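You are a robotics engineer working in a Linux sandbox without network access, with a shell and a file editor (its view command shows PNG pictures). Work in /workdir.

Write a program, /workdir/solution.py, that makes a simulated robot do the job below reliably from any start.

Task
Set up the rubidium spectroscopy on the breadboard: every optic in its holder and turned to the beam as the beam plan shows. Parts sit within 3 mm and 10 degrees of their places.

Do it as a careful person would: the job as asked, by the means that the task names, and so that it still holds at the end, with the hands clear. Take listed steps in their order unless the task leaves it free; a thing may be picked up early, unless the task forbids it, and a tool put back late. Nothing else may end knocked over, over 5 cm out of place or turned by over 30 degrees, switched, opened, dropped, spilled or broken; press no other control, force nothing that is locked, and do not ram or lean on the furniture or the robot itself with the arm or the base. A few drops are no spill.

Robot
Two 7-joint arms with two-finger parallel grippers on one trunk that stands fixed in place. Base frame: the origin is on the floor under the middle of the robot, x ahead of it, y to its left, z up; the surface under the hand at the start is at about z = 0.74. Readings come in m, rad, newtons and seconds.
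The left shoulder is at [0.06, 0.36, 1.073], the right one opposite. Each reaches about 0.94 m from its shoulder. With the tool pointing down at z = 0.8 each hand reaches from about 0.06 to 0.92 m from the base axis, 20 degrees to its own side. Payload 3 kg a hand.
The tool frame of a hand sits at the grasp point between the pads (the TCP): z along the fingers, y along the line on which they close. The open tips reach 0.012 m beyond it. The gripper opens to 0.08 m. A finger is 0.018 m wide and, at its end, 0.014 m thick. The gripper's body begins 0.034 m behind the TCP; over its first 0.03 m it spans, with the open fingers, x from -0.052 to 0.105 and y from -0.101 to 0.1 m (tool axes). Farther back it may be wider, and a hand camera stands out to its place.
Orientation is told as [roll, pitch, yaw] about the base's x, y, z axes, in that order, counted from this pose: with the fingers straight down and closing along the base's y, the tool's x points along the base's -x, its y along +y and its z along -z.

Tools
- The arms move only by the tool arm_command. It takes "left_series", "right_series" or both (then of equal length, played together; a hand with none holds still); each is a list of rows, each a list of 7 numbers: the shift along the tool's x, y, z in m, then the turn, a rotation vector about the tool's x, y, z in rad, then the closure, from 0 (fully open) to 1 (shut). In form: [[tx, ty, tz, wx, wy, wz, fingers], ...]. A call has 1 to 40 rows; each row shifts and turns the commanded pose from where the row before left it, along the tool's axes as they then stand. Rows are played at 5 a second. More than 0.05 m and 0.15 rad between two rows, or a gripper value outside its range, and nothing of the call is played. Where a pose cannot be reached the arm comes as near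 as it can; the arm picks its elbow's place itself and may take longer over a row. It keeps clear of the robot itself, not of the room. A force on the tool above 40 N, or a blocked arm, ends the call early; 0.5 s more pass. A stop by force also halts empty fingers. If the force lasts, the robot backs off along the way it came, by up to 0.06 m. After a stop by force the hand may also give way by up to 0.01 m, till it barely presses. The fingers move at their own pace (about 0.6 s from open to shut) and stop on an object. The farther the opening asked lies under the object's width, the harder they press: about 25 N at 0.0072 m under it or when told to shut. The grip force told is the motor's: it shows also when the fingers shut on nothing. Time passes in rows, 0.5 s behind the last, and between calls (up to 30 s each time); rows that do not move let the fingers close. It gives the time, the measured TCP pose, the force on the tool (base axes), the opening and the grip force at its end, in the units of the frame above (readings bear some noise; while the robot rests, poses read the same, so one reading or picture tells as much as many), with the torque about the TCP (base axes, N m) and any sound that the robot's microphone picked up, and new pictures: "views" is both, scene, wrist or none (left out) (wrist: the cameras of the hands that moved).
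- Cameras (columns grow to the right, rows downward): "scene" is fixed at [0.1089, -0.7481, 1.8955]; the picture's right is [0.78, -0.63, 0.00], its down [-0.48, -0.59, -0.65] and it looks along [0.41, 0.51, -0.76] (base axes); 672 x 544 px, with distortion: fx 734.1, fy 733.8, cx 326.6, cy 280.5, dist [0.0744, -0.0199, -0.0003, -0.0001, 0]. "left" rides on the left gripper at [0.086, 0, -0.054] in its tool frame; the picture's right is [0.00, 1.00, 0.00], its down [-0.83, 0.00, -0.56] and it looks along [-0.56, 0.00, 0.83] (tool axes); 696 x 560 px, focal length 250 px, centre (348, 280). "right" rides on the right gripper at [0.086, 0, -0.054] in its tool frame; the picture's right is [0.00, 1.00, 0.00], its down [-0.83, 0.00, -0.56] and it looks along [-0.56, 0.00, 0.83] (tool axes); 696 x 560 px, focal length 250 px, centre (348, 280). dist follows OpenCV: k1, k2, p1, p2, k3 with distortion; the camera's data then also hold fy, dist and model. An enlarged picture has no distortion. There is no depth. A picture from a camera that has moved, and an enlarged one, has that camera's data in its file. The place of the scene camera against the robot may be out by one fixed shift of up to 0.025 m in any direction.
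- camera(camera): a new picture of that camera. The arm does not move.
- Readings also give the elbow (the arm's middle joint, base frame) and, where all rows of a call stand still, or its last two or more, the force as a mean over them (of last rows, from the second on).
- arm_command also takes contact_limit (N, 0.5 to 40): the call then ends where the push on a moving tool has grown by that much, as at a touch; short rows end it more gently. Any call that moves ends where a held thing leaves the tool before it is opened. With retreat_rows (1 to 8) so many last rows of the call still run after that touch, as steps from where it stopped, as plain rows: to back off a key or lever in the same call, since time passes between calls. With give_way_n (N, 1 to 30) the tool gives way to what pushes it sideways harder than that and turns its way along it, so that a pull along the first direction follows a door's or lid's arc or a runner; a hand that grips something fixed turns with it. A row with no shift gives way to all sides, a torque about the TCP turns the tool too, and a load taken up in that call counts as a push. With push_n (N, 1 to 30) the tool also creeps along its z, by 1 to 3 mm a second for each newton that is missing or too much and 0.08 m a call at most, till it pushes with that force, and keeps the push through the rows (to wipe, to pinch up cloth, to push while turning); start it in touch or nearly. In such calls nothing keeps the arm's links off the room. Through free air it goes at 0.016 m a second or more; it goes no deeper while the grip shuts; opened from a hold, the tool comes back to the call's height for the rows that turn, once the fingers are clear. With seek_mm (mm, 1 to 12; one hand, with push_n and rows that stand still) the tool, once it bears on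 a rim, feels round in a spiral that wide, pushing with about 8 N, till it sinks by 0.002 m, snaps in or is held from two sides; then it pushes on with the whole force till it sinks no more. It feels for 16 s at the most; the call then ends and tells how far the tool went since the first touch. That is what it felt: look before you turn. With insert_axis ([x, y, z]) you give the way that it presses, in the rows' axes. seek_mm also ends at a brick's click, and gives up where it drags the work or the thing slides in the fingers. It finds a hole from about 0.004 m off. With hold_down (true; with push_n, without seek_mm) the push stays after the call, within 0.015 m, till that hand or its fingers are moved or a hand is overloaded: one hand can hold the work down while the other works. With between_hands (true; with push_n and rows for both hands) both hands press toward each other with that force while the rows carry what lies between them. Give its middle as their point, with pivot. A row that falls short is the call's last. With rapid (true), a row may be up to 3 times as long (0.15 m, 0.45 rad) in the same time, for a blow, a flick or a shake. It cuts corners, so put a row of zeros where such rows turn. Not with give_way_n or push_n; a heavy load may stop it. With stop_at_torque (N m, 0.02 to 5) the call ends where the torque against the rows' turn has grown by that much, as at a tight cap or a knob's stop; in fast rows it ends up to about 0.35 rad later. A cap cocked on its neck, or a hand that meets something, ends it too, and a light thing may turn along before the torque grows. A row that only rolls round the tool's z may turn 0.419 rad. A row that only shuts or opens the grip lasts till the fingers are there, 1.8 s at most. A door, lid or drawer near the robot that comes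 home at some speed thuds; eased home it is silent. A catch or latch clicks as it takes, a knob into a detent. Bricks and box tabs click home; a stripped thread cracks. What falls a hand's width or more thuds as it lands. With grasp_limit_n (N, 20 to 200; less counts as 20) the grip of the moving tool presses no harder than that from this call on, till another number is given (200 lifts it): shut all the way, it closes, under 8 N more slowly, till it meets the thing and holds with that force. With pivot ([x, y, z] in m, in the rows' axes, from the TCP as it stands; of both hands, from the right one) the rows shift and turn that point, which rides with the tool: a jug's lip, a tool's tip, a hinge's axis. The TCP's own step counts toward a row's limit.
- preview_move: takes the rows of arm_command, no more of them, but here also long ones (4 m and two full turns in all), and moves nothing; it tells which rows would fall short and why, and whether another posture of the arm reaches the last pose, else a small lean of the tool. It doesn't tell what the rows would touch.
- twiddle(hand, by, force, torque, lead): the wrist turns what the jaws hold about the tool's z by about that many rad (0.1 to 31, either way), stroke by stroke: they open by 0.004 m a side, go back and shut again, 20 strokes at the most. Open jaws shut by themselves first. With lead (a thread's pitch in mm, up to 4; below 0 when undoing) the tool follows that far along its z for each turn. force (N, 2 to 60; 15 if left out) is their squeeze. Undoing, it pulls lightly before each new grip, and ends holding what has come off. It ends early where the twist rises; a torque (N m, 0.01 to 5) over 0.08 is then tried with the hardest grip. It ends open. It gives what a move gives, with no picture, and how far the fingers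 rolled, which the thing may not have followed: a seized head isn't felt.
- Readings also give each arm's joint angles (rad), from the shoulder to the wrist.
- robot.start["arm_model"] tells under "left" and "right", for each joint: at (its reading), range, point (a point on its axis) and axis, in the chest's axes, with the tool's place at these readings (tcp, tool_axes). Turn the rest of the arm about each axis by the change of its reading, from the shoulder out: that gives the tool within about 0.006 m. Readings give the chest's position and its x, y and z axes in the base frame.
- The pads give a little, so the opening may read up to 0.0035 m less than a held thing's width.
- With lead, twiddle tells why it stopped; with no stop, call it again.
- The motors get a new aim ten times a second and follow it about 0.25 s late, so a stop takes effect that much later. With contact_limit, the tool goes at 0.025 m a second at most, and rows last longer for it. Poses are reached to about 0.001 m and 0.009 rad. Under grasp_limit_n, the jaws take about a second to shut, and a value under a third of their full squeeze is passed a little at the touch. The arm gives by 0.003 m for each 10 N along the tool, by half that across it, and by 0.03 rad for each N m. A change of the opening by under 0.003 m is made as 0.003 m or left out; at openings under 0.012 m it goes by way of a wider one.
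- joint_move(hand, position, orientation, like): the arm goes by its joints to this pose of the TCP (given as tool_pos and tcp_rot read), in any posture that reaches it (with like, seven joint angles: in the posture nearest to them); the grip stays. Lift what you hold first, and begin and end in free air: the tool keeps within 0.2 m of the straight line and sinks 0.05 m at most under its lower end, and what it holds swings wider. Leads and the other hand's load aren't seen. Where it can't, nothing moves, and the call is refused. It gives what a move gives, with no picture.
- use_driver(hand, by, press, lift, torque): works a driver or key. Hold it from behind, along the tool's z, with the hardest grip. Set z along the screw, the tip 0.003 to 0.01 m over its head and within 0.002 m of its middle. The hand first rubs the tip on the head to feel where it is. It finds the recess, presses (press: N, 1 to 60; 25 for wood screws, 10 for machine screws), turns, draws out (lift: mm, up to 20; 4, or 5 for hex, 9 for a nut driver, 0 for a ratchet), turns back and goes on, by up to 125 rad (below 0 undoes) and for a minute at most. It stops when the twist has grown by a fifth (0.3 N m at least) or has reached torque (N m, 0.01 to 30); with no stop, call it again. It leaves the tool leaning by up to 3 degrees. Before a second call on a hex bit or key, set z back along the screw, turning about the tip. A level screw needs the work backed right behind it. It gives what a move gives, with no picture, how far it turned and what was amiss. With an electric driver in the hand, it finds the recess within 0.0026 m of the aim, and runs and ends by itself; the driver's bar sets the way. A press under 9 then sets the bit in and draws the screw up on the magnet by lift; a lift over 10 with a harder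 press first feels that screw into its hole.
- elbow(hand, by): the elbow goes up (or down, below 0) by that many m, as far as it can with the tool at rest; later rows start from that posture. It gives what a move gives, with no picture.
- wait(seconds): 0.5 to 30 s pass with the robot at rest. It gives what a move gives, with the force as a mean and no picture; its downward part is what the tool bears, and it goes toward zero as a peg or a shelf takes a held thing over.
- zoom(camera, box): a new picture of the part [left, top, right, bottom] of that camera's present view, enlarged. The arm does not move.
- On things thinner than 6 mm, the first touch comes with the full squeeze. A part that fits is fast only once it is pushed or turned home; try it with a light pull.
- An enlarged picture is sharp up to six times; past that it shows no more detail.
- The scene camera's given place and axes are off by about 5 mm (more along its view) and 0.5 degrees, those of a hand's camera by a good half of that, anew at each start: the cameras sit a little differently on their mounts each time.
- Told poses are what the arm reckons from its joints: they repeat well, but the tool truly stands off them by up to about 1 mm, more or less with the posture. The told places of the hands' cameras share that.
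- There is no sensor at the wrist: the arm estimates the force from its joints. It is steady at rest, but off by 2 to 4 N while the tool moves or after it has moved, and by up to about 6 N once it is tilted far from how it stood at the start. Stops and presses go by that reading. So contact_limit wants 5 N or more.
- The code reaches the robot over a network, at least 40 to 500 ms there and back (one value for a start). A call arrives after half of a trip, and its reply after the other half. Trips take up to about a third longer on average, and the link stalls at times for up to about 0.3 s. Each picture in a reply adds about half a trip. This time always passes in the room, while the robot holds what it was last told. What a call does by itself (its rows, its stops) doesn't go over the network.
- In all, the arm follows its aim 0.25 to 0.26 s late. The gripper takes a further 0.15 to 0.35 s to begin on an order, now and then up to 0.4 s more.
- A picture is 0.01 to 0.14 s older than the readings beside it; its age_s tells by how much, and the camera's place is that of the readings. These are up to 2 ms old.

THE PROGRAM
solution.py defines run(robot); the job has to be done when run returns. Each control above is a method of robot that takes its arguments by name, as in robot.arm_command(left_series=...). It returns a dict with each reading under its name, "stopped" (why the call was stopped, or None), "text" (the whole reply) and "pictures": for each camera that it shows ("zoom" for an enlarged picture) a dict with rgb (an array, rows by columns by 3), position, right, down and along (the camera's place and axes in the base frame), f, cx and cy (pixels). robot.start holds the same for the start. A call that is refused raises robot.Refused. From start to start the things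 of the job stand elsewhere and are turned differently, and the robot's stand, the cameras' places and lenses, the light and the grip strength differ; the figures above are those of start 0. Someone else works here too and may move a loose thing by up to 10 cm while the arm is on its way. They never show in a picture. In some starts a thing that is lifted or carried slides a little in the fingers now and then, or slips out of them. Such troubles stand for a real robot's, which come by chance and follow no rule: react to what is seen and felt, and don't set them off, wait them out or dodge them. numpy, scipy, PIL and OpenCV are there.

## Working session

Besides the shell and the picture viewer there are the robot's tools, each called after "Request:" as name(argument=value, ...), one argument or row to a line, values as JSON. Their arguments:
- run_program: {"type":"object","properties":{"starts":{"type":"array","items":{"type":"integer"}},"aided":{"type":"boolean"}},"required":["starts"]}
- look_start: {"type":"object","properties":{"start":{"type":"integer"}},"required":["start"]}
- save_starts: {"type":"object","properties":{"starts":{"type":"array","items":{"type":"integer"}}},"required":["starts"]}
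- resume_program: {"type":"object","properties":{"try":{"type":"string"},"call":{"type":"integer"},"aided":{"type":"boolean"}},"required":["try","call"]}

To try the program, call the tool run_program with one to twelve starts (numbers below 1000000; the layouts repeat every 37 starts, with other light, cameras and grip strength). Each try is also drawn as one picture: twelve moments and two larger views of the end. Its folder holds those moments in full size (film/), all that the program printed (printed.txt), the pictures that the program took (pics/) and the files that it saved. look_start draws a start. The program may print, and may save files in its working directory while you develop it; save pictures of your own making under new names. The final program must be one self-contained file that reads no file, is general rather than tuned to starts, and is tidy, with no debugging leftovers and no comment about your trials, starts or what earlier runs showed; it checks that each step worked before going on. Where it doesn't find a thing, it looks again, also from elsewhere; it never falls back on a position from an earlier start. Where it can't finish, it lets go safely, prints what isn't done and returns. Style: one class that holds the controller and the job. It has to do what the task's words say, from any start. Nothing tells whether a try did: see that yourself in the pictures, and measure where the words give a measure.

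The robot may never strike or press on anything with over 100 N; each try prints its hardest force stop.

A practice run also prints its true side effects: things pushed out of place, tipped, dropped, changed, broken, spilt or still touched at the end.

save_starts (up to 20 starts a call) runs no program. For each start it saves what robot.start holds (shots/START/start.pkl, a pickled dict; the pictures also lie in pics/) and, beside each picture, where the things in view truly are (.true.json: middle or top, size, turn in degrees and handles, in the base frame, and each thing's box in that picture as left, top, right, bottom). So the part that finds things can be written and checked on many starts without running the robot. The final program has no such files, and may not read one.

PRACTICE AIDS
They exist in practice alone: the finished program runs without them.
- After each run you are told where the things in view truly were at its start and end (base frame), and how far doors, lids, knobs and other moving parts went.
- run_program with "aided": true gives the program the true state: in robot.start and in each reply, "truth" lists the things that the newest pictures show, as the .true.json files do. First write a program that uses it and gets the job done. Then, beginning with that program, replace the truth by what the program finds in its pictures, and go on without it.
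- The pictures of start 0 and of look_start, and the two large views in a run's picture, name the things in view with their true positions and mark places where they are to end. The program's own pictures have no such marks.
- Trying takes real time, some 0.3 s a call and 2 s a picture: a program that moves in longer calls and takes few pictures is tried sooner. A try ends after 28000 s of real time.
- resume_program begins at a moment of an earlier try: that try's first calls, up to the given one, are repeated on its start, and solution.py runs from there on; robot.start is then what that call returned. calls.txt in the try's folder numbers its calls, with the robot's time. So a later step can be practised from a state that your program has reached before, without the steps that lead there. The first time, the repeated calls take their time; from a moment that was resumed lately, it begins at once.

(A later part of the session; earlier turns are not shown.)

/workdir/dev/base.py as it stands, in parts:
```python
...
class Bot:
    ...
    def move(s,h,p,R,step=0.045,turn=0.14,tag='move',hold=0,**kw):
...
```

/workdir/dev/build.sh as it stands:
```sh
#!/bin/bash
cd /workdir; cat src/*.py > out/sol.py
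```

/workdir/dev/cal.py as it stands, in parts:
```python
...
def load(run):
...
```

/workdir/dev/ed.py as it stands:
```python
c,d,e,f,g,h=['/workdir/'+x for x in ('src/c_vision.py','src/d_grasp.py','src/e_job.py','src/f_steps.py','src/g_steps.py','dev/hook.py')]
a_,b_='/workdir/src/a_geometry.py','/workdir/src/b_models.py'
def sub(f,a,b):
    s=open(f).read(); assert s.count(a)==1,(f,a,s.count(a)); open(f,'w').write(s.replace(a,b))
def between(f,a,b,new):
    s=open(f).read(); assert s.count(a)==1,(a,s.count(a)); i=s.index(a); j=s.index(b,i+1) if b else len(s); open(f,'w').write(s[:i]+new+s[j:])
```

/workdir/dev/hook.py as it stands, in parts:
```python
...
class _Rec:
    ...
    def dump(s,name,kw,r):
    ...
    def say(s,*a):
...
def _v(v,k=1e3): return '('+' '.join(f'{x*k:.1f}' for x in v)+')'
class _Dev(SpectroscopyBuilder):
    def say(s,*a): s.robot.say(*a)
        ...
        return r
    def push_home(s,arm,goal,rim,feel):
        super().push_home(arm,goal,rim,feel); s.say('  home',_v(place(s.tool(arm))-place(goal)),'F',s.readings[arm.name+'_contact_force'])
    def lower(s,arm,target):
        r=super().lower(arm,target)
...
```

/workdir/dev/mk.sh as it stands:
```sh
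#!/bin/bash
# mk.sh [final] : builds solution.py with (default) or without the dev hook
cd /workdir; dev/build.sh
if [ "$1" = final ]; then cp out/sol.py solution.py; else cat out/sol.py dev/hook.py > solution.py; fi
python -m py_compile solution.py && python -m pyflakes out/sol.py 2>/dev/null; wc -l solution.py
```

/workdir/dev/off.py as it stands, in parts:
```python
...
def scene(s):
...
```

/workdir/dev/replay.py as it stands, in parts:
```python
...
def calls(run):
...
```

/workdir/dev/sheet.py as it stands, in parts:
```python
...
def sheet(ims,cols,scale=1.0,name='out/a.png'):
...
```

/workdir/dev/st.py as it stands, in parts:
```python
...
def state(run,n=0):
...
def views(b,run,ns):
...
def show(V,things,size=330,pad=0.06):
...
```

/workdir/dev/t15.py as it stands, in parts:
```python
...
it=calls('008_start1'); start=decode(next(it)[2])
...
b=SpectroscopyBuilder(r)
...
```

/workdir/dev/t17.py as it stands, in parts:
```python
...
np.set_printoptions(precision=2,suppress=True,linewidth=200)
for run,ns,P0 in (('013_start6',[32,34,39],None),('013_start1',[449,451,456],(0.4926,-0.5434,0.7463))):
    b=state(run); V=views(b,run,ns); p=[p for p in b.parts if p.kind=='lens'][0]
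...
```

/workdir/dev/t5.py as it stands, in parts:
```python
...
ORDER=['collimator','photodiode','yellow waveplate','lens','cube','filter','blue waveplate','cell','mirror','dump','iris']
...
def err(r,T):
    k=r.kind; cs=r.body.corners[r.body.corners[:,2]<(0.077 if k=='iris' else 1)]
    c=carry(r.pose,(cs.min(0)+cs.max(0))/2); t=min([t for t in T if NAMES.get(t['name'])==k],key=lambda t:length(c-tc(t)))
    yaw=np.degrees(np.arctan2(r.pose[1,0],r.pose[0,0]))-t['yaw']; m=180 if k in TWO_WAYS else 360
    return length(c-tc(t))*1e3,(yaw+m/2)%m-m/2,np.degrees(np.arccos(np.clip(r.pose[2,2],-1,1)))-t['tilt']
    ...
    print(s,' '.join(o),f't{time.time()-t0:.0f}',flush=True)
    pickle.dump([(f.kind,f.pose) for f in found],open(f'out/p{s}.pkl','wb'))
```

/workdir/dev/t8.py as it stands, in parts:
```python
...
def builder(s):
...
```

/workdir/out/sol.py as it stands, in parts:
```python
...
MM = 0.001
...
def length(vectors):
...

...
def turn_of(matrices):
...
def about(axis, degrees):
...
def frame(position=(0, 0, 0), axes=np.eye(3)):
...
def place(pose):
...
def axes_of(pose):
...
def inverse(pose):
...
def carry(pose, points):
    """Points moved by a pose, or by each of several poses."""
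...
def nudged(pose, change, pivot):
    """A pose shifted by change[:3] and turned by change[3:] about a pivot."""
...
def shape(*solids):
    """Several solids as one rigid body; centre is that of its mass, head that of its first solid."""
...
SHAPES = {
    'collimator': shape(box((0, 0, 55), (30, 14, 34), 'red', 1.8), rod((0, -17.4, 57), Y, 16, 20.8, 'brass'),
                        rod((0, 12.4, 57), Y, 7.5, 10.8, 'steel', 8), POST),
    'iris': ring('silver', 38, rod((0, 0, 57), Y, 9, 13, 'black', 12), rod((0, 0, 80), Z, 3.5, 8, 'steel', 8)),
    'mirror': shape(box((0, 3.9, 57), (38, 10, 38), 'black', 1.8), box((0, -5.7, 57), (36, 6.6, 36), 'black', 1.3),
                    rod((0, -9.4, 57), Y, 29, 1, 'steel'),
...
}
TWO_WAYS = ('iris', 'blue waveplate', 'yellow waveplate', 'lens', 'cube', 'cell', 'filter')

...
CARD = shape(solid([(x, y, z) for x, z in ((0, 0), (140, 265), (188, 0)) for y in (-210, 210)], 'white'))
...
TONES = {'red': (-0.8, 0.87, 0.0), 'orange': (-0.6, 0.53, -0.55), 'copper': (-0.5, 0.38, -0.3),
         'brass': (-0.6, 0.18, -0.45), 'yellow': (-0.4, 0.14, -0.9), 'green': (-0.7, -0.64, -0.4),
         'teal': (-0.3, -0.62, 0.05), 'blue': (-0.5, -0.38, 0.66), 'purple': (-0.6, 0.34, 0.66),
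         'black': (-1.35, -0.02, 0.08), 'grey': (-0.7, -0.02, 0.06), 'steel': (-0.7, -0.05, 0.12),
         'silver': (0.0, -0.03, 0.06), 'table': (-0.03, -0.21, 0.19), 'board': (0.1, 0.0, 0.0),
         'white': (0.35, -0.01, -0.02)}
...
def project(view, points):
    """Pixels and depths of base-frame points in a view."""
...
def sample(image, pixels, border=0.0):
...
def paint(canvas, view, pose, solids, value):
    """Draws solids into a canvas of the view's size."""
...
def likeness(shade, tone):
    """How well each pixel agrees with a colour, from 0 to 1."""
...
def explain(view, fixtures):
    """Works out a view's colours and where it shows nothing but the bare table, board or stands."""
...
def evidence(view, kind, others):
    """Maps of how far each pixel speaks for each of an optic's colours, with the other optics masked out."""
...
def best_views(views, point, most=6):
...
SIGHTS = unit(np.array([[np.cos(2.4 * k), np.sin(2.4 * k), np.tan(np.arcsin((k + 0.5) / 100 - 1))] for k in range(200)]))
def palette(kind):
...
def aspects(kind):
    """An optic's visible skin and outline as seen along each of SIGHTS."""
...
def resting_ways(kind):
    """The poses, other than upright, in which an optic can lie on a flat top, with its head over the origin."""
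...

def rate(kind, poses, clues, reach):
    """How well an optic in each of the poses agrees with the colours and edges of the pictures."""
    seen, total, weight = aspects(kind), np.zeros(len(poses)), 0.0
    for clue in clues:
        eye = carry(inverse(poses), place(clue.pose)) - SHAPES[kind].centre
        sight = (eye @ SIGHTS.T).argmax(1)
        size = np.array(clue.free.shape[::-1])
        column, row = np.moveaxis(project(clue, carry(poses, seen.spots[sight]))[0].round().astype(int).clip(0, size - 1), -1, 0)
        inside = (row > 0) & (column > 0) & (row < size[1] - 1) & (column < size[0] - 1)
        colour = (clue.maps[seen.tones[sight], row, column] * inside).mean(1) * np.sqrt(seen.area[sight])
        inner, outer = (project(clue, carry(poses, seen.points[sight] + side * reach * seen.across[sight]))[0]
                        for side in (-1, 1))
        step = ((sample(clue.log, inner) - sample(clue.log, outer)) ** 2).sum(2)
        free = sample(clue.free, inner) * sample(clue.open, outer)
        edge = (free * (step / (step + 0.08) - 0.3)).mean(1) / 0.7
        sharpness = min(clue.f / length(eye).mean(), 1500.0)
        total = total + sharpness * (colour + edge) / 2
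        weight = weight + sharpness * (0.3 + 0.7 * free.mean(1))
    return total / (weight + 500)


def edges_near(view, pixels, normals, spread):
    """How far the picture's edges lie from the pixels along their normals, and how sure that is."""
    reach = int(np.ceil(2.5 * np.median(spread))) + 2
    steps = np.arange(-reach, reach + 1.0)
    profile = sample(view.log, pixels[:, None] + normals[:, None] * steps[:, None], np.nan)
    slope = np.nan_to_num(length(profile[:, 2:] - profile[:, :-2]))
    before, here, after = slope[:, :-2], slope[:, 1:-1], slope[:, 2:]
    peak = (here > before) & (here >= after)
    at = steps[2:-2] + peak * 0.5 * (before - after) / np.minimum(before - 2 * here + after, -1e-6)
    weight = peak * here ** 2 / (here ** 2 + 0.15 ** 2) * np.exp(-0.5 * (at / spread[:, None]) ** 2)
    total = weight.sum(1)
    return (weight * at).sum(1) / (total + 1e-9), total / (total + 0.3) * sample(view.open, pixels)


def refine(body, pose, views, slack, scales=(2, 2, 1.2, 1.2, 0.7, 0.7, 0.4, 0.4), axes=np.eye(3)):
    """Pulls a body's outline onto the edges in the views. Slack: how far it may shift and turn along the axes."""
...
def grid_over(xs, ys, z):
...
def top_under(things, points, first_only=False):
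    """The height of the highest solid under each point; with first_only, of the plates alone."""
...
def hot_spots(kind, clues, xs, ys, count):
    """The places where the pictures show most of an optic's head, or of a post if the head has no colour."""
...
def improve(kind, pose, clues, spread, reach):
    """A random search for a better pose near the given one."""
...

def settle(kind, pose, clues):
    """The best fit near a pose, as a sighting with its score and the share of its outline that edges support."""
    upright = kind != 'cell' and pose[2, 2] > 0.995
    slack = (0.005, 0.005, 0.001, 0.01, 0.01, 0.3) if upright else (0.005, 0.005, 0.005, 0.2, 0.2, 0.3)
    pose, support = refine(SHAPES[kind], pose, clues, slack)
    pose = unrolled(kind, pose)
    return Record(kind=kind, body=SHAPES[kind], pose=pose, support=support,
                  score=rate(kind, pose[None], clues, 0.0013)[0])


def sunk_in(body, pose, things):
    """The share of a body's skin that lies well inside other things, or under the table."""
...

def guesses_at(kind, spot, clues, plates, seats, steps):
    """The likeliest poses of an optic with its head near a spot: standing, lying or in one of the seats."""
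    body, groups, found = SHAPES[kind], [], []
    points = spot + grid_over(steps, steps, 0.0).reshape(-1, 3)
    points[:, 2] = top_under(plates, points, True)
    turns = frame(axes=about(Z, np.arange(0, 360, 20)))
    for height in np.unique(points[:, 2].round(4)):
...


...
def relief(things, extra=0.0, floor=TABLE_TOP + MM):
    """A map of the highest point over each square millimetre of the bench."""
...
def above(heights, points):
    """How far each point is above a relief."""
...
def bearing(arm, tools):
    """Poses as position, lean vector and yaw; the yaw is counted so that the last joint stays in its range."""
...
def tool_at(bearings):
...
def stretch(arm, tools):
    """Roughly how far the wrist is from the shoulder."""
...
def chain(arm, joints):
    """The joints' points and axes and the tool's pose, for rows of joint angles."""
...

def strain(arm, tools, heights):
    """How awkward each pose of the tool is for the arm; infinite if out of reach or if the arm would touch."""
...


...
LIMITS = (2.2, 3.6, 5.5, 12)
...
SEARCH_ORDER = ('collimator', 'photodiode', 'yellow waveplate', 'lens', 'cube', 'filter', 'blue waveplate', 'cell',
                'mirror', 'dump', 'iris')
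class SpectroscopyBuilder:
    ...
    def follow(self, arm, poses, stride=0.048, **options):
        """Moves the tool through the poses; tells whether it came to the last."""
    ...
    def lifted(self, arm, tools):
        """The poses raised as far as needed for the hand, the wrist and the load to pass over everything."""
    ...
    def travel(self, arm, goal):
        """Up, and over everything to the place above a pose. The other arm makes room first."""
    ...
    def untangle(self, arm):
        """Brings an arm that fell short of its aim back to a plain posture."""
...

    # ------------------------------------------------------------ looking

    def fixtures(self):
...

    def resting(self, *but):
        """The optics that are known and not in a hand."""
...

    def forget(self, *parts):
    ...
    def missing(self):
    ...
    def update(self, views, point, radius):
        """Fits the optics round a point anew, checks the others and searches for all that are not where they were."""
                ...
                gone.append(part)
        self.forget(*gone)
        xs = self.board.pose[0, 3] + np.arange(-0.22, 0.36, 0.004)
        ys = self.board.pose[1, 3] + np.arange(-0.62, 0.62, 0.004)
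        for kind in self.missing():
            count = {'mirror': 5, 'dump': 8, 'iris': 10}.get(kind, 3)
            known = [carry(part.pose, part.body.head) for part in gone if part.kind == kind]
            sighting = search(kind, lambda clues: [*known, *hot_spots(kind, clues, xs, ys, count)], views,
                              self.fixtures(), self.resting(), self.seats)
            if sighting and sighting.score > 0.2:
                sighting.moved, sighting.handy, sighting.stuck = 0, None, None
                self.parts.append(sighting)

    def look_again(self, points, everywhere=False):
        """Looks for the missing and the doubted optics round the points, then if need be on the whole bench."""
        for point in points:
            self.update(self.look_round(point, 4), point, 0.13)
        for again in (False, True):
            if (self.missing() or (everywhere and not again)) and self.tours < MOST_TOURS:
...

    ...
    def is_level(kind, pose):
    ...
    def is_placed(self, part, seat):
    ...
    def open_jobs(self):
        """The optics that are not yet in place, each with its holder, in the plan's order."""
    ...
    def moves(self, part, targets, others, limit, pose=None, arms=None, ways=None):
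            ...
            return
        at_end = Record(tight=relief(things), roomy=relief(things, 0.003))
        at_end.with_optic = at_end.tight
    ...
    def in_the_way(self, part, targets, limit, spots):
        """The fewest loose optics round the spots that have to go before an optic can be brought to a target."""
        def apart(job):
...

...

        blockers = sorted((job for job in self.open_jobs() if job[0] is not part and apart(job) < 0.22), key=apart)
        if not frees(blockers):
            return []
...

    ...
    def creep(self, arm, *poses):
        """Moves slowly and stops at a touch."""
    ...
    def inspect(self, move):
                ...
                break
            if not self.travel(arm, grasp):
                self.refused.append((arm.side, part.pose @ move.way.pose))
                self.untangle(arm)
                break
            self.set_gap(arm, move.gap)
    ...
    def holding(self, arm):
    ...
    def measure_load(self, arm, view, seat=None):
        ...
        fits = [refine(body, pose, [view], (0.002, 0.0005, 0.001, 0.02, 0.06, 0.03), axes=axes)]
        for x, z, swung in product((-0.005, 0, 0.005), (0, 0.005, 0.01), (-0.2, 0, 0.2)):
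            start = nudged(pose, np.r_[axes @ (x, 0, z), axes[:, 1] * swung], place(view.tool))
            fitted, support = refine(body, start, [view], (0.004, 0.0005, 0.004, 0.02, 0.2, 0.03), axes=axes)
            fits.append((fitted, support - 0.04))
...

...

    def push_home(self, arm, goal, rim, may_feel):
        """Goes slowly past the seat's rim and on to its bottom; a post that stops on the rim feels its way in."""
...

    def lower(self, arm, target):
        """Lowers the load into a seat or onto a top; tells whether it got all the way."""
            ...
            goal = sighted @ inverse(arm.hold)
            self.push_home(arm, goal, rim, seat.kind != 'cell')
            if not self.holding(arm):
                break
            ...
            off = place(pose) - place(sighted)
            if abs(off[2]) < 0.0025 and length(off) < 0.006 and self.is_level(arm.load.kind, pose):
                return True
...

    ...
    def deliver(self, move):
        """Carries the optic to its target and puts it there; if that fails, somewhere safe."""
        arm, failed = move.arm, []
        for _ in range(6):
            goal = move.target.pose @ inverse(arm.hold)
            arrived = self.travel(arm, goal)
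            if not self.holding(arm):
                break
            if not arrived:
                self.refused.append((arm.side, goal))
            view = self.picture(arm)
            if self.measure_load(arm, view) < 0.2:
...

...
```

```bash
cd /workdir/dev && python - <<'E'
from ed import *
sub(b_,"TWO_WAYS = (","ROUND_HEADS = ('iris', 'blue waveplate', 'yellow waveplate', 'lens', 'dump')\nTWO_WAYS = (")
between(c,"def rate(","def edges_near",'''def rate(kind, poses, clues, reach, excuse=0.7):
    """How well an optic in each pose agrees with the pictures' colours and edges; what can't be seen is excused."""
    seen, total, weight = aspects(kind), np.zeros(len(poses)), 0.0
    for clue in clues:
        eye = carry(inverse(poses), place(clue.pose)) - SHAPES[kind].centre
        sight = (eye @ SIGHTS.T).argmax(1)
        size = np.array(clue.free.shape[::-1])
        pixels = project(clue, carry(poses, seen.spots[sight]))[0].round().astype(int).clip(0, size - 1)
        column, row = np.moveaxis(pixels, -1, 0)
        inside = (row > 0) & (column > 0) & (row < size[1] - 1) & (column < size[0] - 1)
        colour = (clue.maps[seen.tones[sight], row, column] * inside).mean(1) * np.sqrt(seen.area[sight])
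        inner, outer = (project(clue, carry(poses, seen.points[sight] + side * reach * seen.across[sight]))[0]
                        for side in (-1, 1))
        step = ((sample(clue.log, inner) - sample(clue.log, outer)) ** 2).sum(2)
        free = sample(clue.free, inner) * sample(clue.open, outer)
        edge = (free * (step / (step + 0.08) - 0.3)).mean(1) / 0.7
        sharpness = min(clue.f / length(eye).mean(), 1500.0)
        total = total + sharpness * (colour + edge) / 2
        weight = weight + sharpness * (1 - excuse * (1 - free.mean(1)))
    return total / (weight + 500)


''')
sub(c,'''def settle(kind, pose, clues):''','''def rolled(kind, pose, degrees):
    """An optic turned about the axis of its head."""
    return pose @ frame(SHAPES[kind].head, about(Y, degrees)) @ frame(-SHAPES[kind].head)


def settle(kind, pose, clues):''')
sub(c,'''    pose, support = refine(SHAPES[kind], pose, clues, slack)
''','''    pose, support = refine(SHAPES[kind], pose, clues, slack)
    if kind in ROUND_HEADS and not upright:
        poses = rolled(kind, pose, np.arange(0, 360, 3))
        pose, support = refine(SHAPES[kind], poses[rate(kind, poses, clues, 0.0013, 0).argmax()], clues, slack)
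''')
between(c,"def guesses_at(",None,'''def afloat(body, pose, things):
    """How far a body is from resting on the table or on any of the things."""
    points = carry(pose, body.skin[::2, :3])
    return max((points[:, 2] - top_under(things, points)).min(), 0)


def usual_poses(kind, spot, plates, seats, steps):
    """Groups of poses of an optic with its head near a spot, standing, seated or lying, each with its spread."""
    body, groups = SHAPES[kind], []
    points = spot + grid_over(steps, steps, 0.0).reshape(-1, 3)
    points[:, 2] = top_under(plates, points, True)
    turns = frame(axes=about(Z, np.arange(0, 360, 20)))
    for height in np.unique(points[:, 2].round(4)):
        level = frame(np.c_[points[:, :2], np.full(len(points), height)])
        if kind != 'cell' and spot[2] > 0.77:
            groups.append((level[:, None] @ turns @ frame(-body.head * (1, 1, 0)), (0.002, 0.002, 0, 0, 0, 0.15)))
    for seat in seats:
        near = length((place(seat.pose) - spot)[:2]) < 0.015 + length(body.head[:2])
        if near and (seat.kind == 'cell') == (kind == 'cell'):
            groups.append((seat.pose @ turns, (0.0005, 0.0005, 0, 0, 0, 0.15)))
    if spot[2] < 0.795:
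        groups += [(frame(points[::2])[:, None] @ turns @ way, (0.003, 0.003, 0.003, 0.12, 0.12, 0.15))
                   for way in resting_ways(kind)]
    return groups


def odd_poses(kind, spot, steps):
    """Poses of an optic that has fallen and leans on something, with its head near a spot."""
    turns = frame(axes=Rotation.random(400, random_state=0).as_matrix()) @ frame(-SHAPES[kind].head)
    return [(frame(spot + shift) @ turns, (0.003, 0.003, 0.003, 0.18, 0.18, 0.18))
            for shift in product(0.7 * steps[::2], repeat=3)]


def guesses_among(kind, groups, clues):
    """The likeliest pose of each group, and the likeliest that is turned otherwise."""
    found = []
    for poses, spread in groups:
        poses = poses.reshape(-1, 4, 4)
        scores = rate(kind, poses, clues, 0.003)
        apart = length(turn_of(axes_of(poses) @ axes_of(poses[scores.argmax()]).T)) > 1
        found += [Record(score=scores[index], pose=poses[index], spread=spread)
                  for index in (scores.argmax(), np.where(apart, scores, -1).argmax())]
    return found


def best_sighting(kind, spots, clues, things, poses_at):
    """The best fit that can be had from the poses near any of the spots; its pose is None if there is none."""
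    body, best, steps = SHAPES[kind], Record(score=0.1, pose=None), np.arange(-8, 9, 4) * MM
    for tries in (8, 4):
        guesses = [guess for spot in spots if best_views(clues, spot)
                   for guess in guesses_among(kind, poses_at(spot, steps), best_views(clues, spot, 5))]
        guesses.sort(key=lambda guess: -guess.score)
        for guess in guesses[:tries]:
            near = best_views(clues, carry(guess.pose, body.head))
            if guess.score > 0.5 * guesses[0].score and near:
                sighting = settle(kind, improve(kind, guess.pose, near, guess.spread, 0.002), near)
                sighting.score -= 2 * sunk_in(body, sighting.pose, things) + 15 * afloat(body, sighting.pose, things)
                best = max(best, sighting, key=lambda one: one.score)
        if best.pose is None:
            break
        spots, steps = [carry(best.pose, body.head)], steps / 2
    return best


def search(kind, spots, clues, fixtures, others, seats):
    """The best sighting of an optic near any of the spots, or None."""
    plates, things = [thing for thing in fixtures if thing.body is not CARD], [*fixtures, *others]
    best = best_sighting(kind, spots, clues, things, lambda spot, steps: usual_poses(kind, spot, plates, seats, steps))
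    if best.score < 0.35:
        odd = best_sighting(kind, spots[:4], clues, things, lambda spot, steps: odd_poses(kind, spot, steps))
        if odd.score > max(best.score + 0.04, 0.28):
            return odd
    return best if best.score > 0.2 else None
''')
sub(e,'''            known = [carry(part.pose, part.body.head) for part in gone if part.kind == kind]
            sighting = search(kind, lambda clues: [*known, *hot_spots(kind, clues, xs, ys, count)], views,
                              self.fixtures(), self.resting(), self.seats)
            if sighting and sighting.score > 0.2:
''','''            clues = [evidence(view, kind, self.resting()) for view in views]
            spots = [*hot_spots(kind, clues, xs, ys, count),
                     *(carry(part.pose, part.body.head) for part in gone if part.kind == kind)]
            sighting = search(kind, spots, clues, self.fixtures(), self.resting(), self.seats)
            if sighting:
''')
between(d,"def strain(",None,'''def postures(arm, tools, joints):
    """The joint angles to which the arm comes from the given ones for each pose of the tool, and which get there."""
    joints = np.tile(joints, (len(tools), 1))
    start, goal = bearing(arm, chain(arm, joints[:1])[2]), bearing(arm, tools)
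    damping = np.diag([3e-4, 3e-4, 3e-3, 3e-4, 3e-4, 3e-4, 3e-4])
    for share in np.minimum(np.arange(1, 15) / 7, 1):
        aim = tool_at(start + (goal - start) * share)
        points, axes, tool = chain(arm, joints)
        miss = np.c_[place(aim) - place(tool), 0.3 * turn_of(axes_of(aim) @ np.swapaxes(axes_of(tool), 1, 2))]
        lever = np.concatenate([np.cross(axes, place(tool)[:, None] - points), 0.3 * axes], 2)
        step = np.linalg.solve(lever @ np.swapaxes(lever, 1, 2) + damping, lever @ miss[..., None])[..., 0]
        joints = np.clip(joints + step.clip(-0.5, 0.5), *arm.limits.T)
    return joints, length(miss) < 0.0015


def wrist_clear(arm, joints, heights):
    """For each posture: are the wrist and the forearm above the relief?"""
    points, axes, tool = chain(arm, joints)
    wrist, elbow, hinge = points[:, 5], points[:, 3], axes[:, 5]
    balls = [place(tool) - 0.24 * tool[:, :3, 2]]
    balls += [wrist + (elbow - wrist) * share + side * hinge for share in (0, 0.25, 0.5) for side in (-0.07, 0, 0.07)]
    steps = np.arange(-0.044, 0.045, 0.011)
    ball = grid_over(steps, steps, 0.0).reshape(-1, 3)
    ball[:, 2] = -np.sqrt(0.068 ** 2 - (ball ** 2).sum(1))
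    return above(heights, np.stack(balls, 1)[:, :, None] + ball).min((1, 2)) > 0


def strain(arm, tools, heights):
    """How awkward each pose of the tool is for the arm; infinite if out of reach or if the arm would touch."""
    joints, reached = postures(arm, tools, arm.at)
    spare = np.minimum(joints - arm.limits[:, 0], arm.limits[:, 1] - joints).min(1)
    far = np.maximum(stretch(arm, tools) - 0.64, 0) / 0.07
    fine = reached & (spare > 0.08) & (far < 1) & wrist_clear(arm, joints, heights)
    return np.where(fine, 0.8 * far ** 2 + 2 * np.maximum(0.35 - spare, 0), np.inf)
''')
sub(e,'''    # ------------------------------------------------------------ looking
''','''    def come_over(self, arm, tool):
        """Travels to the place above a pose; tells whether the arm, as it then stands, has room to go down to it."""
        if not self.travel(arm, tool):
            return False
        joints = postures(arm, tool[None], self.readings[arm.name + '_joint angles'])[0]
        return wrist_clear(arm, joints, relief([*self.fixtures(), *self.resting()]))[0]

    # ------------------------------------------------------------ looking
''')
sub(g,'''            if not self.travel(arm, grasp):
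                self.refused.append((arm.side, part.pose @ move.way.pose))
                self.untangle(arm)
''','''            if not self.come_over(arm, grasp):
                self.refused.append((arm.side, part.pose @ move.way.pose))
                self.untangle(arm)
''')
sub(g,'''        arm, failed = move.arm, []
''','''        arm, way, failed = move.arm, move.way, []
''')
sub(g,'''            arrived = self.travel(arm, goal)
''','''            arrived = self.come_over(arm, goal)
''')
sub(g,'''                self.refused.append((arm.side, goal))
''','''                self.refused += [(arm.side, goal), (arm.side, move.target.pose @ way.pose)]
''')
sub(g,'''        for x, z, swung in product((-0.005, 0, 0.005), (0, 0.005, 0.01), (-0.2, 0, 0.2)):
            start = nudged(pose, np.r_[axes @ (x, 0, z), axes[:, 1] * swung], place(view.tool))
''','''        starts = [nudged(pose, np.r_[axes @ (x, 0, z), axes[:, 1] * swung], place(view.tool))
                  for x, z, swung in product((-0.005, 0, 0.005), (0, 0.005, 0.01), (-0.2, 0, 0.2))]
        if arm.load.kind in ROUND_HEADS:
            starts += list(rolled(arm.load.kind, fits[0][0], [-15, -10, -5, 5, 10, 15]))
        for start in starts:
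''')
between(g,"    def push_home(","    def lower(",'''    def push_home(self, arm, goal, rim):
        """Goes slowly past a seat's rim, feeling for the bore if a post stops there; tells if it met the bottom."""
        arm.aim = self.tool(arm)
        past = self.creep(arm, frame(Z * (arm.aim[2, 3] - goal[2, 3])) @ goal, frame(Z * (rim + 0.004)) @ goal) \\
            and self.follow(arm, [frame(Z * (rim - 0.006)) @ goal], 0.0015, contact_limit=10)
        if not past and self.holding(arm) and arm.load.kind != 'cell' and abs(arm.aim[2, 3] - goal[2, 3] - rim) < 0.006:
            self.follow(arm, [arm.aim] * 2, push_n=10, seek_mm=4, insert_axis=[float(v) for v in -arm.aim[2, :3]])
            arm.aim = self.tool(arm)
        left = arm.aim[2, 3] - goal[2, 3]
        if not self.holding(arm) or left > rim - 0.004:
            return False
        return not self.follow(arm, [frame(-Z * (left + 0.008)) @ arm.aim], 0.002, contact_limit=8)

''')
sub(g,'''            self.push_home(arm, goal, rim, seat.kind != 'cell')
''','''            bears = self.push_home(arm, goal, rim)
''')
sub(g,'''            if abs(off[2]) < 0.0025 and length(off) < 0.006 and self.is_level(arm.load.kind, pose):''','''            if bears and abs(off[2]) < 0.003 and length(off) < 0.006 and self.is_level(arm.load.kind, pose):''')
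sub(f,"at_end = Record(tight=relief(things), roomy=relief(things, 0.003))","at_end = Record(tight=relief(things, -0.0012 if in_hand else 0.0), roomy=relief(things, 0.003))")
sub(f,'''        blockers = sorted((job for job in self.open_jobs() if job[0] is not part and apart(job) < 0.22), key=apart)
''','''        jobs = self.open_jobs()
        if limit == LIMITS[-1]:
            jobs += [(other, seat) for other, seat in product(self.parts, self.holders) if self.is_placed(other, seat)]
        blockers = sorted((job for job in jobs if job[0] is not part and apart(job) < 0.22), key=apart)
''')
sub(f,'"""The fewest loose optics round','"""The fewest optics round')
sub(h,'''    def push_home(s,arm,goal,rim,feel):
        super().push_home(arm,goal,rim,feel); s.say('  home',_v(place(s.tool(arm))-place(goal)),'F',s.readings[arm.name+'_contact_force'])
''','''    def push_home(s,arm,goal,rim):
        r=super().push_home(arm,goal,rim); s.say('  home' if r else '  NOT HOME',_v(place(s.tool(arm))-place(goal)),'F',s.readings[arm.name+'_contact_force']); return r
    def come_over(s,arm,tool):
        r=super().come_over(arm,tool)
        if not r: s.say('  NO ROOM',arm.name,_v(place(s.tool(arm))-place(s.lifted(arm,tool))),s.readings[arm.name+'_joint angles'])
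        return r
''')
E
cd ..; sed -i 's/r=search(k,lambda C:hot_spots(k,C,xs,ys,{.mirror.:5,.dump.:8,.iris.:10}.get(k,2)),V,fx,found,\[\])/C=[evidence(v,k,found) for v in V]; r=search(k,list(hot_spots(k,C,xs,ys,{"mirror":5,"dump":8,"iris":10}.get(k,3))),C,fx,found,[])/' dev/t5.py; sed -i "s/cs=r.body.corners\[r.body.corners\[:,2\]<(0.077 if k=='iris' else 1)\]/cs=r.body.corners[r.body.corners[:,2]<{'iris':.077,'dump':.069}.get(k,1)]/" dev/t5.py; cat dev/par.sh; time dev/par.sh dev/t5.py
```

```text
#!/bin/bash
# par.sh script : runs starts 0..11 on two cores
export OMP_NUM_THREADS=1 OPENBLAS_NUM_THREADS=1
python $1 0 1 2 3 4 5 > out/a.txt 2>&1 &
sleep 3; python $1 6 7 8 9 10 11 > out/b.txt 2>&1; wait; cat out/a.txt out/b.txt
0 col 52 pho 47 yel 58 len 44 cub 38 fil 49 blu 46 cel 57 mir 53 52 45 39 dum 43 iri 30 t34
1 col 28 pho 46 yel 42 len 51 cub 42 fil 40 blu 53 cel 52 mir 51 49 40 40 dum 48 iri 39 t26
2 col 53 pho 44 yel 51 len 59 cub 43 fil 51 blu 44 cel 50 mir 52 46 45 43 dum 42 iri 33 t29
3 col 58 pho 55 yel 53 len 38 cub 44 fil 43 blu 49 cel 58 mir 54 52 45 54 dum 48 iri 40 t25
4 col 55 pho 40 yel 35 len 45 cub 33 fil 33 blu 42 cel 54 mir 51 50 46 42 dum 45 iri 28 t42
5 col 61 pho 53 yel 49 len 43 cub 46 fil 56 blu 63 cel 53 mir 53 53 49 49 dum 40 iri 32 t30
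6 col 48 pho 51 yel 45 len 39 cub 35 fil 42 blu 52 cel 57 mir 45 44 40 39 dum 51 iri 39 t33
7 col 41 pho 49 yel 29 len 54 cub 54 fil 48 blu 51 cel 51 mir 53 51 51 46 dum 43 iri 32 t39
8 col 51 pho 51 yel 58 len 44 cub 46 fil 47 blu 43 cel 44 mir 56 52 40 36 dum 47 iri 39 t26
9 col 56 pho 36 yel 38 len 42 cub 42 fil 29[271mm 13° 1°] blu 48 cel 50 mir 49 45 38 NONE dum 55 iri 36 t29
10 col 45 pho 53 yel 32 len 43 cub 46 fil 51 blu 61 cel 47 mir 55 53 43 36 dum 31 iri 42 t26
11 col 41 pho 34 yel 39 len 52 cub 46 fil 42 blu 33 cel 43 mir 44 42 37 31 dum 47 iri 32 t46
real	3m26.155s
user	6m27.338s
sys	0m2.027s
```

```bash
cd /workdir && cat > dev/t18.py <<'E'
from t5 import *
import sol
s=9; V,T,fx=scene(s)
for v in V: explain(v,fx)
print([t for t in T if 'filter' in t['name']])
P=[Record(kind=k,body=SHAPES[k],pose=p) for k,p in pickle.load(open('out/p9.pkl','rb'))]
found=P[:5]; B=fx[0].pose; xs=B[0,3]+np.arange(-.22,.34,.004); ys=B[1,3]+np.arange(-.62,.62,.004); k='filter'
C=[evidence(v,k,found) for v in V]; sp=hot_spots(k,C,xs,ys,3); print(sp); print(P[5].pose)
for spot in sp:
    r=best_sighting(k,[spot],C,[*fx,*found],lambda sp,st:usual_poses(k,sp,fx[:2]+[f for f in fx[2:] if f.body is not CARD],[],st))
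    if r.pose is not None: print(r.score,r.support,afloat(r.body,r.pose,[*fx,*found]),sunk_in(r.body,r.pose,[*fx,*found]),err(r,T))
t=[t for t in T if 'filter' in t['name']][0]; ims=[]
for c in (np.array(t['centre']),carry(P[5].pose,P[5].body.head)):
  for v in best_views(V,c,4):
    px,d=project(v,c); h=int(0.07*v.f/d); ims.append(cv2.resize(cv2.getRectSubPix(v.rgb,(2*h,2*h),tuple(map(float,px))),(300,300),interpolation=cv2.INTER_CUBIC))
sheet(ims,4)
E
python dev/t18.py
```

```text
[{'name': 'purple filter holder', 'centre': [0.401, 0.321, 0.777], 'size': [0.036, 0.013, 0.074], 'yaw': -76.0, 'tilt': 0, 'foot_top_z': [0.74, 0.814]}]
[[0.40876306 0.31630734 0.776     ]
 [0.41276306 0.38830734 0.752     ]
 [0.66476306 0.38830734 0.8       ]]
[[ 4.53649437e-01  8.91119437e-01 -1.04085096e-02  6.65088172e-01]
 [-8.91180028e-01  4.53626100e-01 -4.63883934e-03  3.83359341e-01]
 [ 5.87811712e-04  1.13802627e-02  9.99935070e-01  7.40322657e-01]
 [ 0.00000000e+00  0.00000000e+00  0.00000000e+00  1.00000000e+00]]
0.2655323252359985 0.482047282417779 0.0005521918205562137 0.0 (np.float64(0.6517534009808233), np.float64(-1.3579916776287746), np.float64(0.038743658063684745))
0.28810262998490044 0.4668510084854169 0.000272472050678374 0.0 (np.float64(270.9367365593251), np.float64(12.978075304337011), np.float64(0.6529243704828838))
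```

View /workdir/out/a.png

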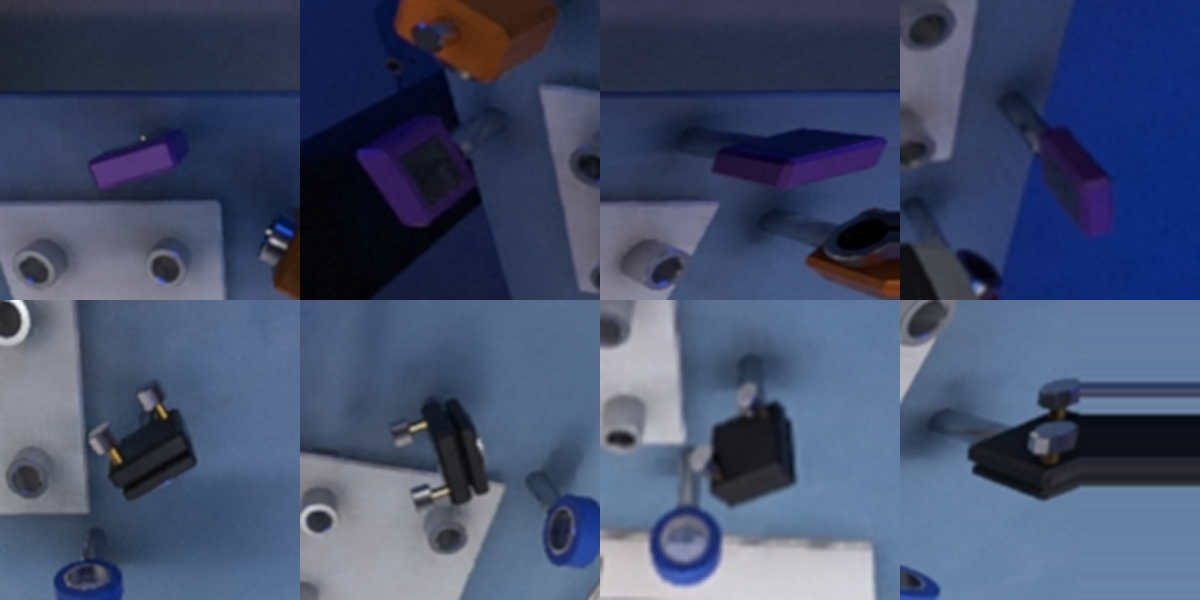

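```bash
cd /workdir && cat > dev/t19.py <<'E'
# true vs false scores (true instances masked, other kinds unmasked or masked)
from t5 import *
import sol
def ev(off):
    def evidence(view, kind, others):
        free = view.bare.copy()
        for other in others: paint(free, view, other.pose, other.body.solids, 0)
        free = cv2.erode(free, np.ones((2, 2), np.uint8)).astype(np.float32); maps = []
        for tone in palette(kind):
            like = likeness(view.shade, tone); o=off*(np.hypot(*TONES[tone][1:])>0.3 and tone!='brass')
            maps.append(free * (like - view.plain-o) / (like + view.plain + 0.1))
        return Record(pose=view.pose, f=view.f, centre=view.centre, log=view.log, open=view.open, free=free, maps=np.array(maps))
    return evidence
for s in map(int,sys.argv[1:]):
    V,T,fx=scene(s)
    for v in V: explain(v,fx)
    P=[Record(kind=k,body=SHAPES[k],pose=p) for k,p in pickle.load(open(f'out/p{s}.pkl','rb'))]
    if s==9: continue
    B=fx[0].pose; xs=B[0,3]+np.arange(-.22,.34,.004); ys=B[1,3]+np.arange(-.62,.62,.004); plates=[f for f in fx if f.body is not CARD]
    for off in (0,0.06):
        o=[]
        for i,k in enumerate(ORDER):
            mine=[p for p in P if p.kind==k]; before=[p for p in P if ORDER.index(p.kind)<i]
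            tr=min(settle(k,p.pose,[ev(off)(v,k,before) for v in best_views(V,carry(p.pose,p.body.head))]).score for p in mine)
            C=[ev(off)(v,k,before+mine) for v in V]; sp=list(hot_spots(k,C,xs,ys,{"mirror":5,"dump":8,"iris":10}.get(k,3)))
            u=best_sighting(k,sp,C,[*fx,*before,*mine],lambda a,b:usual_poses(k,a,plates,[],b)).score
            od=best_sighting(k,sp[:4],C,[*fx,*before,*mine],lambda a,b:odd_poses(k,a,b)).score
            o.append(f'{k[:3]} {tr*100:.0f}/{u*100:.0f}/{od*100:.0f}')
        print(s,off,' '.join(o),flush=True)
E
export OMP_NUM_THREADS=1 OPENBLAS_NUM_THREADS=1; (python dev/t19.py 0 1 4 > out/a.txt 2>&1 & sleep 3; python dev/t19.py 7 10 11 > out/b.txt 2>&1; wait); cat out/a.txt out/b.txt
```

```text
0 0 col 53/10/10 pho 48/10/10 yel 59/26/21 len 44/28/31 cub 39/10/10 fil 50/24/19 blu 47/14/14 cel 57/10/13 mir 39/10/10 dum 44/10/10 iri 31/10/10
0 0.06 col 49/10/10 pho 44/10/10 yel 55/10/10 len 42/10/10 cub 34/10/10 fil 47/10/10 blu 45/10/10 cel 50/10/10 mir 39/10/10 dum 44/10/10 iri 31/10/10
1 0 col 28/10/10 pho 46/10/10 yel 43/29/28 len 52/23/24 cub 43/10/10 fil 40/23/23 blu 53/10/10 cel 52/10/14 mir 40/10/10 dum 49/10/10 iri 39/10/10
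1 0.06 col 27/10/10 pho 42/10/10 yel 37/19/19 len 48/10/10 cub 36/10/10 fil 39/10/10 blu 51/10/10 cel 47/10/10 mir 40/10/10 dum 49/10/10 iri 39/10/10
4 0 col 56/10/10 pho 40/10/10 yel 35/28/29 len 45/32/31 cub 33/10/10 fil 33/29/12 blu 42/10/10 cel 54/10/13 mir 42/10/10 dum 45/10/10 iri 28/10/10
4 0.06 col 53/10/10 pho 34/10/10 yel 33/19/10 len 40/10/10 cub 29/10/10 fil 31/10/10 blu 39/10/10 cel 45/10/10 mir 42/10/10 dum 45/10/10 iri 28/10/10
7 0 col 41/12/15 pho 51/10/10 yel 30/29/30 len 54/30/28 cub 55/10/10 fil 48/33/18 blu 51/33/10 cel 51/10/20 mir 46/10/10 dum 43/10/10 iri 32/10/10
7 0.06 col 37/10/10 pho 47/10/10 yel 28/18/16 len 51/10/10 cub 51/10/10 fil 42/10/10 blu 48/24/10 cel 44/10/10 mir 46/10/10 dum 43/10/10 iri 32/10/10
10 0 col 45/10/10 pho 54/11/10 yel 32/23/24 len 44/24/20 cub 48/10/10 fil 52/28/28 blu 61/30/24 cel 47/10/10 mir 36/10/15 dum 31/21/23 iri 43/10/10
10 0.06 col 41/10/10 pho 50/10/10 yel 30/17/15 len 40/10/10 cub 44/10/10 fil 49/10/10 blu 59/17/19 cel 39/10/10 mir 36/10/15 dum 31/21/23 iri 43/10/10
11 0 col 42/10/10 pho 34/10/10 yel 40/26/26 len 52/26/14 cub 46/10/10 fil 43/24/10 blu 33/24/25 cel 44/10/10 mir 31/10/10 dum 47/10/10 iri 32/10/10
11 0.06 col 37/10/10 pho 31/10/10 yel 36/14/10 len 50/10/10 cub 42/10/10 fil 41/10/10 blu 32/16/21 cel 35/10/10 mir 31/10/10 dum 47/10/10 iri 32/10/10
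```

```bash
cd /workdir/dev && python - <<'E'
from ed import *
sub(c,'''        like = likeness(view.shade, tone)
        maps.append(free * (like - view.plain) / (like + view.plain + 0.1))
''','''        like, vivid = likeness(view.shade, tone), np.hypot(*TONES[tone][1:]) > 0.3 and tone != 'brass'
        maps.append(free * (like - view.plain - 0.05 * float(vivid)) / (like + view.plain + 0.1))
''')
between(c,"def search(",None,'''def search(kind, spots, clues, fixtures, others, seats, strict):
    """The best sighting of an optic near any of the spots, or None; unless strict, also a faint or a leaning one."""
    plates, things = [thing for thing in fixtures if thing.body is not CARD], [*fixtures, *others]
    best = best_sighting(kind, spots, clues, things, lambda spot, steps: usual_poses(kind, spot, plates, seats, steps))
    if best.score < 0.33 and not strict:
        odd = best_sighting(kind, spots[:4], clues, things, lambda spot, steps: odd_poses(kind, spot, steps))
        if odd.score > max(best.score + 0.04, 0.25):
            return odd
    return best if best.score > (0.33 if strict else 0.2) else None
''')
between(e,"        self.forget(*gone)\n","    def look_again",'''        self.forget(*gone)
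        for strict in (True, False):
            for kind in self.missing():
                self.find(kind, views, [carry(part.pose, part.body.head) for part in gone if part.kind == kind], strict)

    def find(self, kind, views, hints, strict):
        """Searches the views for one optic of a kind, and notes it."""
        xs = self.board.pose[0, 3] + np.arange(-0.22, 0.36, 0.004)
        ys = self.board.pose[1, 3] + np.arange(-0.62, 0.62, 0.004)
        clues = [evidence(view, kind, self.resting()) for view in views]
        spots = [*hot_spots(kind, clues, xs, ys, {'mirror': 5, 'dump': 8, 'iris': 10}.get(kind, 3)), *hints]
        sighting = search(kind, spots, clues, self.fixtures(), self.resting(), self.seats, strict)
        if sighting:
            sighting.moved, sighting.handy, sighting.stuck = 0, None, None
            self.parts.append(sighting)

''')
E
cd ..; cat > dev/t5.py <<'E'
from t8 import *
def tc(t): return np.array(t['centre'])
def err(r,T):
    k=r.kind; cs=r.body.corners[r.body.corners[:,2]<{'iris':.077,'dump':.069}.get(k,1)]
    c=carry(r.pose,(cs.min(0)+cs.max(0))/2); t=min([t for t in T if NAMES.get(t['name'])==k],key=lambda t:length(c-tc(t)))
    yaw=np.degrees(np.arctan2(r.pose[1,0],r.pose[0,0]))-t['yaw']; m=180 if k in TWO_WAYS else 360
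    return length(c-tc(t))*1e3,(yaw+m/2)%m-m/2,np.degrees(np.arccos(np.clip(r.pose[2,2],-1,1)))-t['tilt']
ORDER=list(SEARCH_ORDER)
if __name__=='__main__':
  for s in map(int,sys.argv[1:]):
    V,T,fx=scene(s); t0=time.time(); b=builder(s); b.parts=[]
    for v in V: explain(v,fx)
    b.update(V,place(b.board.pose),2); o=[]
    for r in b.parts:
        e,y,tl=err(r,T); o.append(f"{r.kind[:3]}{r.score*100:.0f}"+(f"[{e:.0f}mm {y:.0f}° {tl:.0f}°]" if e>3 or abs(y)>5 or (abs(tl)>4 and r.kind!='cell') else ''))
    print(s,' '.join(o),b.missing(),f't{time.time()-t0:.0f}',flush=True)
    pickle.dump([(f.kind,f.pose) for f in b.parts],open(f'out/p{s}.pkl','wb'))
E
dev/par.sh dev/t5.py; python dev/t15.py
cat > dev/t20.py <<'E'
from st import *
run='013_start1'; b=state(run); 
ns=[n for n,(nm,kw,r) in enumerate(calls(run)) if nm=='camera' and 503<n<=511]; V=views(b,run,ns); print(ns)
b.parts=[p for p in b.parts if p.kind!='lens' and place(p.pose)[1]>0]; t=time.time(); b.find('lens',V,[],False); p=b.parts[-1]; print(p.kind,p.score,b.err(p.kind,p.pose),time.time()-t); show(V,[(p.body,p.pose)])
E
python dev/t20.py
```

```text
0 col49 pho44 yel55 len42 cub34 fil47 blu44 cel51 mir53 mir52 mir45 mir39 dum43 iri30 [] t38
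1 pho43 yel37 len48 cub36 fil39 blu51 cel48 mir51 mir49 mir40 mir40 dum48 iri39 col26 [] t23
2 col50 pho40 yel47 len57 cub39 fil49 blu42 cel45 mir52 mir46 mir45 mir43 dum42 iri33 [] t30
3 col56 pho53 yel50 len36 cub39 fil42 blu48 cel52 mir54 mir52 mir45 mir54 dum48 iri40 [] t22
4 col53 pho35 len41 blu39 cel47 mir51 mir50 mir46 mir42 dum45 yel33 cub30 fil31 iri28 [] t48
5 col59 pho50 yel45 len41 cub40 fil54 blu61 cel47 mir53 mir53 mir49 mir49 dum40 iri32 [] t32
6 col46 pho47 yel41 len33 fil40 blu50 cel52 mir45 mir44 mir40 mir39 dum51 iri39 cub30 [] t38
7 col38 pho44 len51 cub50 fil43 blu49 cel45 mir53 mir51 mir51 mir46 dum43 yel27 iri32 [] t30
8 col49 pho47 yel55 len41 cub42 fil45 blu40 cel36 mir56 mir52 mir40 mir36 dum47 iri39 [] t21
9 col54 yel35 len39 cub38 blu46 cel43 mir45 mir49 mir45 mir38 dum55 iri36 pho32 fil25 [] t32
10 col41 pho49 len40 cub43 fil49 blu59 cel41 mir55 mir53 mir43 mir36 iri42 yel30 dum31 [] t31
11 col37 yel36 len51 cub42 fil40 cel36 mir44 mir42 mir37 dum47 pho31 blu32 mir31 iri32 [] t44
present 555 doubted 0.0
dist free s0 sc sup shift
[[ 0.13  0.   -0.03 -0.04  0.4   0.09]
 [ 0.17  0.03 -0.01 -0.02  0.46  0.32]
 [ 0.18  0.04  0.   -0.    0.49  0.57]
 [ 0.2   0.44  0.22  0.22  0.52  1.07]
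 [ 0.24  0.8   0.32  0.31  0.55  1.42]
 [ 0.27  0.91  0.35  0.35  0.58  1.95]
 [ 0.3   1.    0.44  0.43  0.63  2.82]
 [ 0.3   1.    0.45  0.44  0.67  3.35]
 [ 0.3   1.    0.47  0.47  0.7   3.56]]
absent 57 doubted 0.9122807017543859
dist free s0 sc sup shift
[[ 0.18  0.29 -0.36 -0.38  0.08  0.46]
 [ 0.18  0.31 -0.32 -0.34  0.1   0.46]
 [ 0.21  0.42 -0.29 -0.3   0.13  0.74]
 [ 0.25  0.7  -0.28 -0.29  0.15  0.95]
 [ 0.28  0.7  -0.28 -0.29  0.16  1.38]
 [ 0.28  0.71 -0.19 -0.21  0.18  1.6 ]
 [ 0.28  0.92 -0.02 -0.04  0.3   2.72]
 [ 0.28  0.99  0.08  0.05  0.34  3.46]
 [ 0.28  1.    0.12  0.09  0.38  3.47]]
[505, 507, 509, 511]
lens 0.4246116970024692 ERR(1.2 -0.8 -0.6) y1 t54/54 4.114683628082275
```

```bash
cd /workdir && dev/mk.sh
```

```text
1903 solution.py
```

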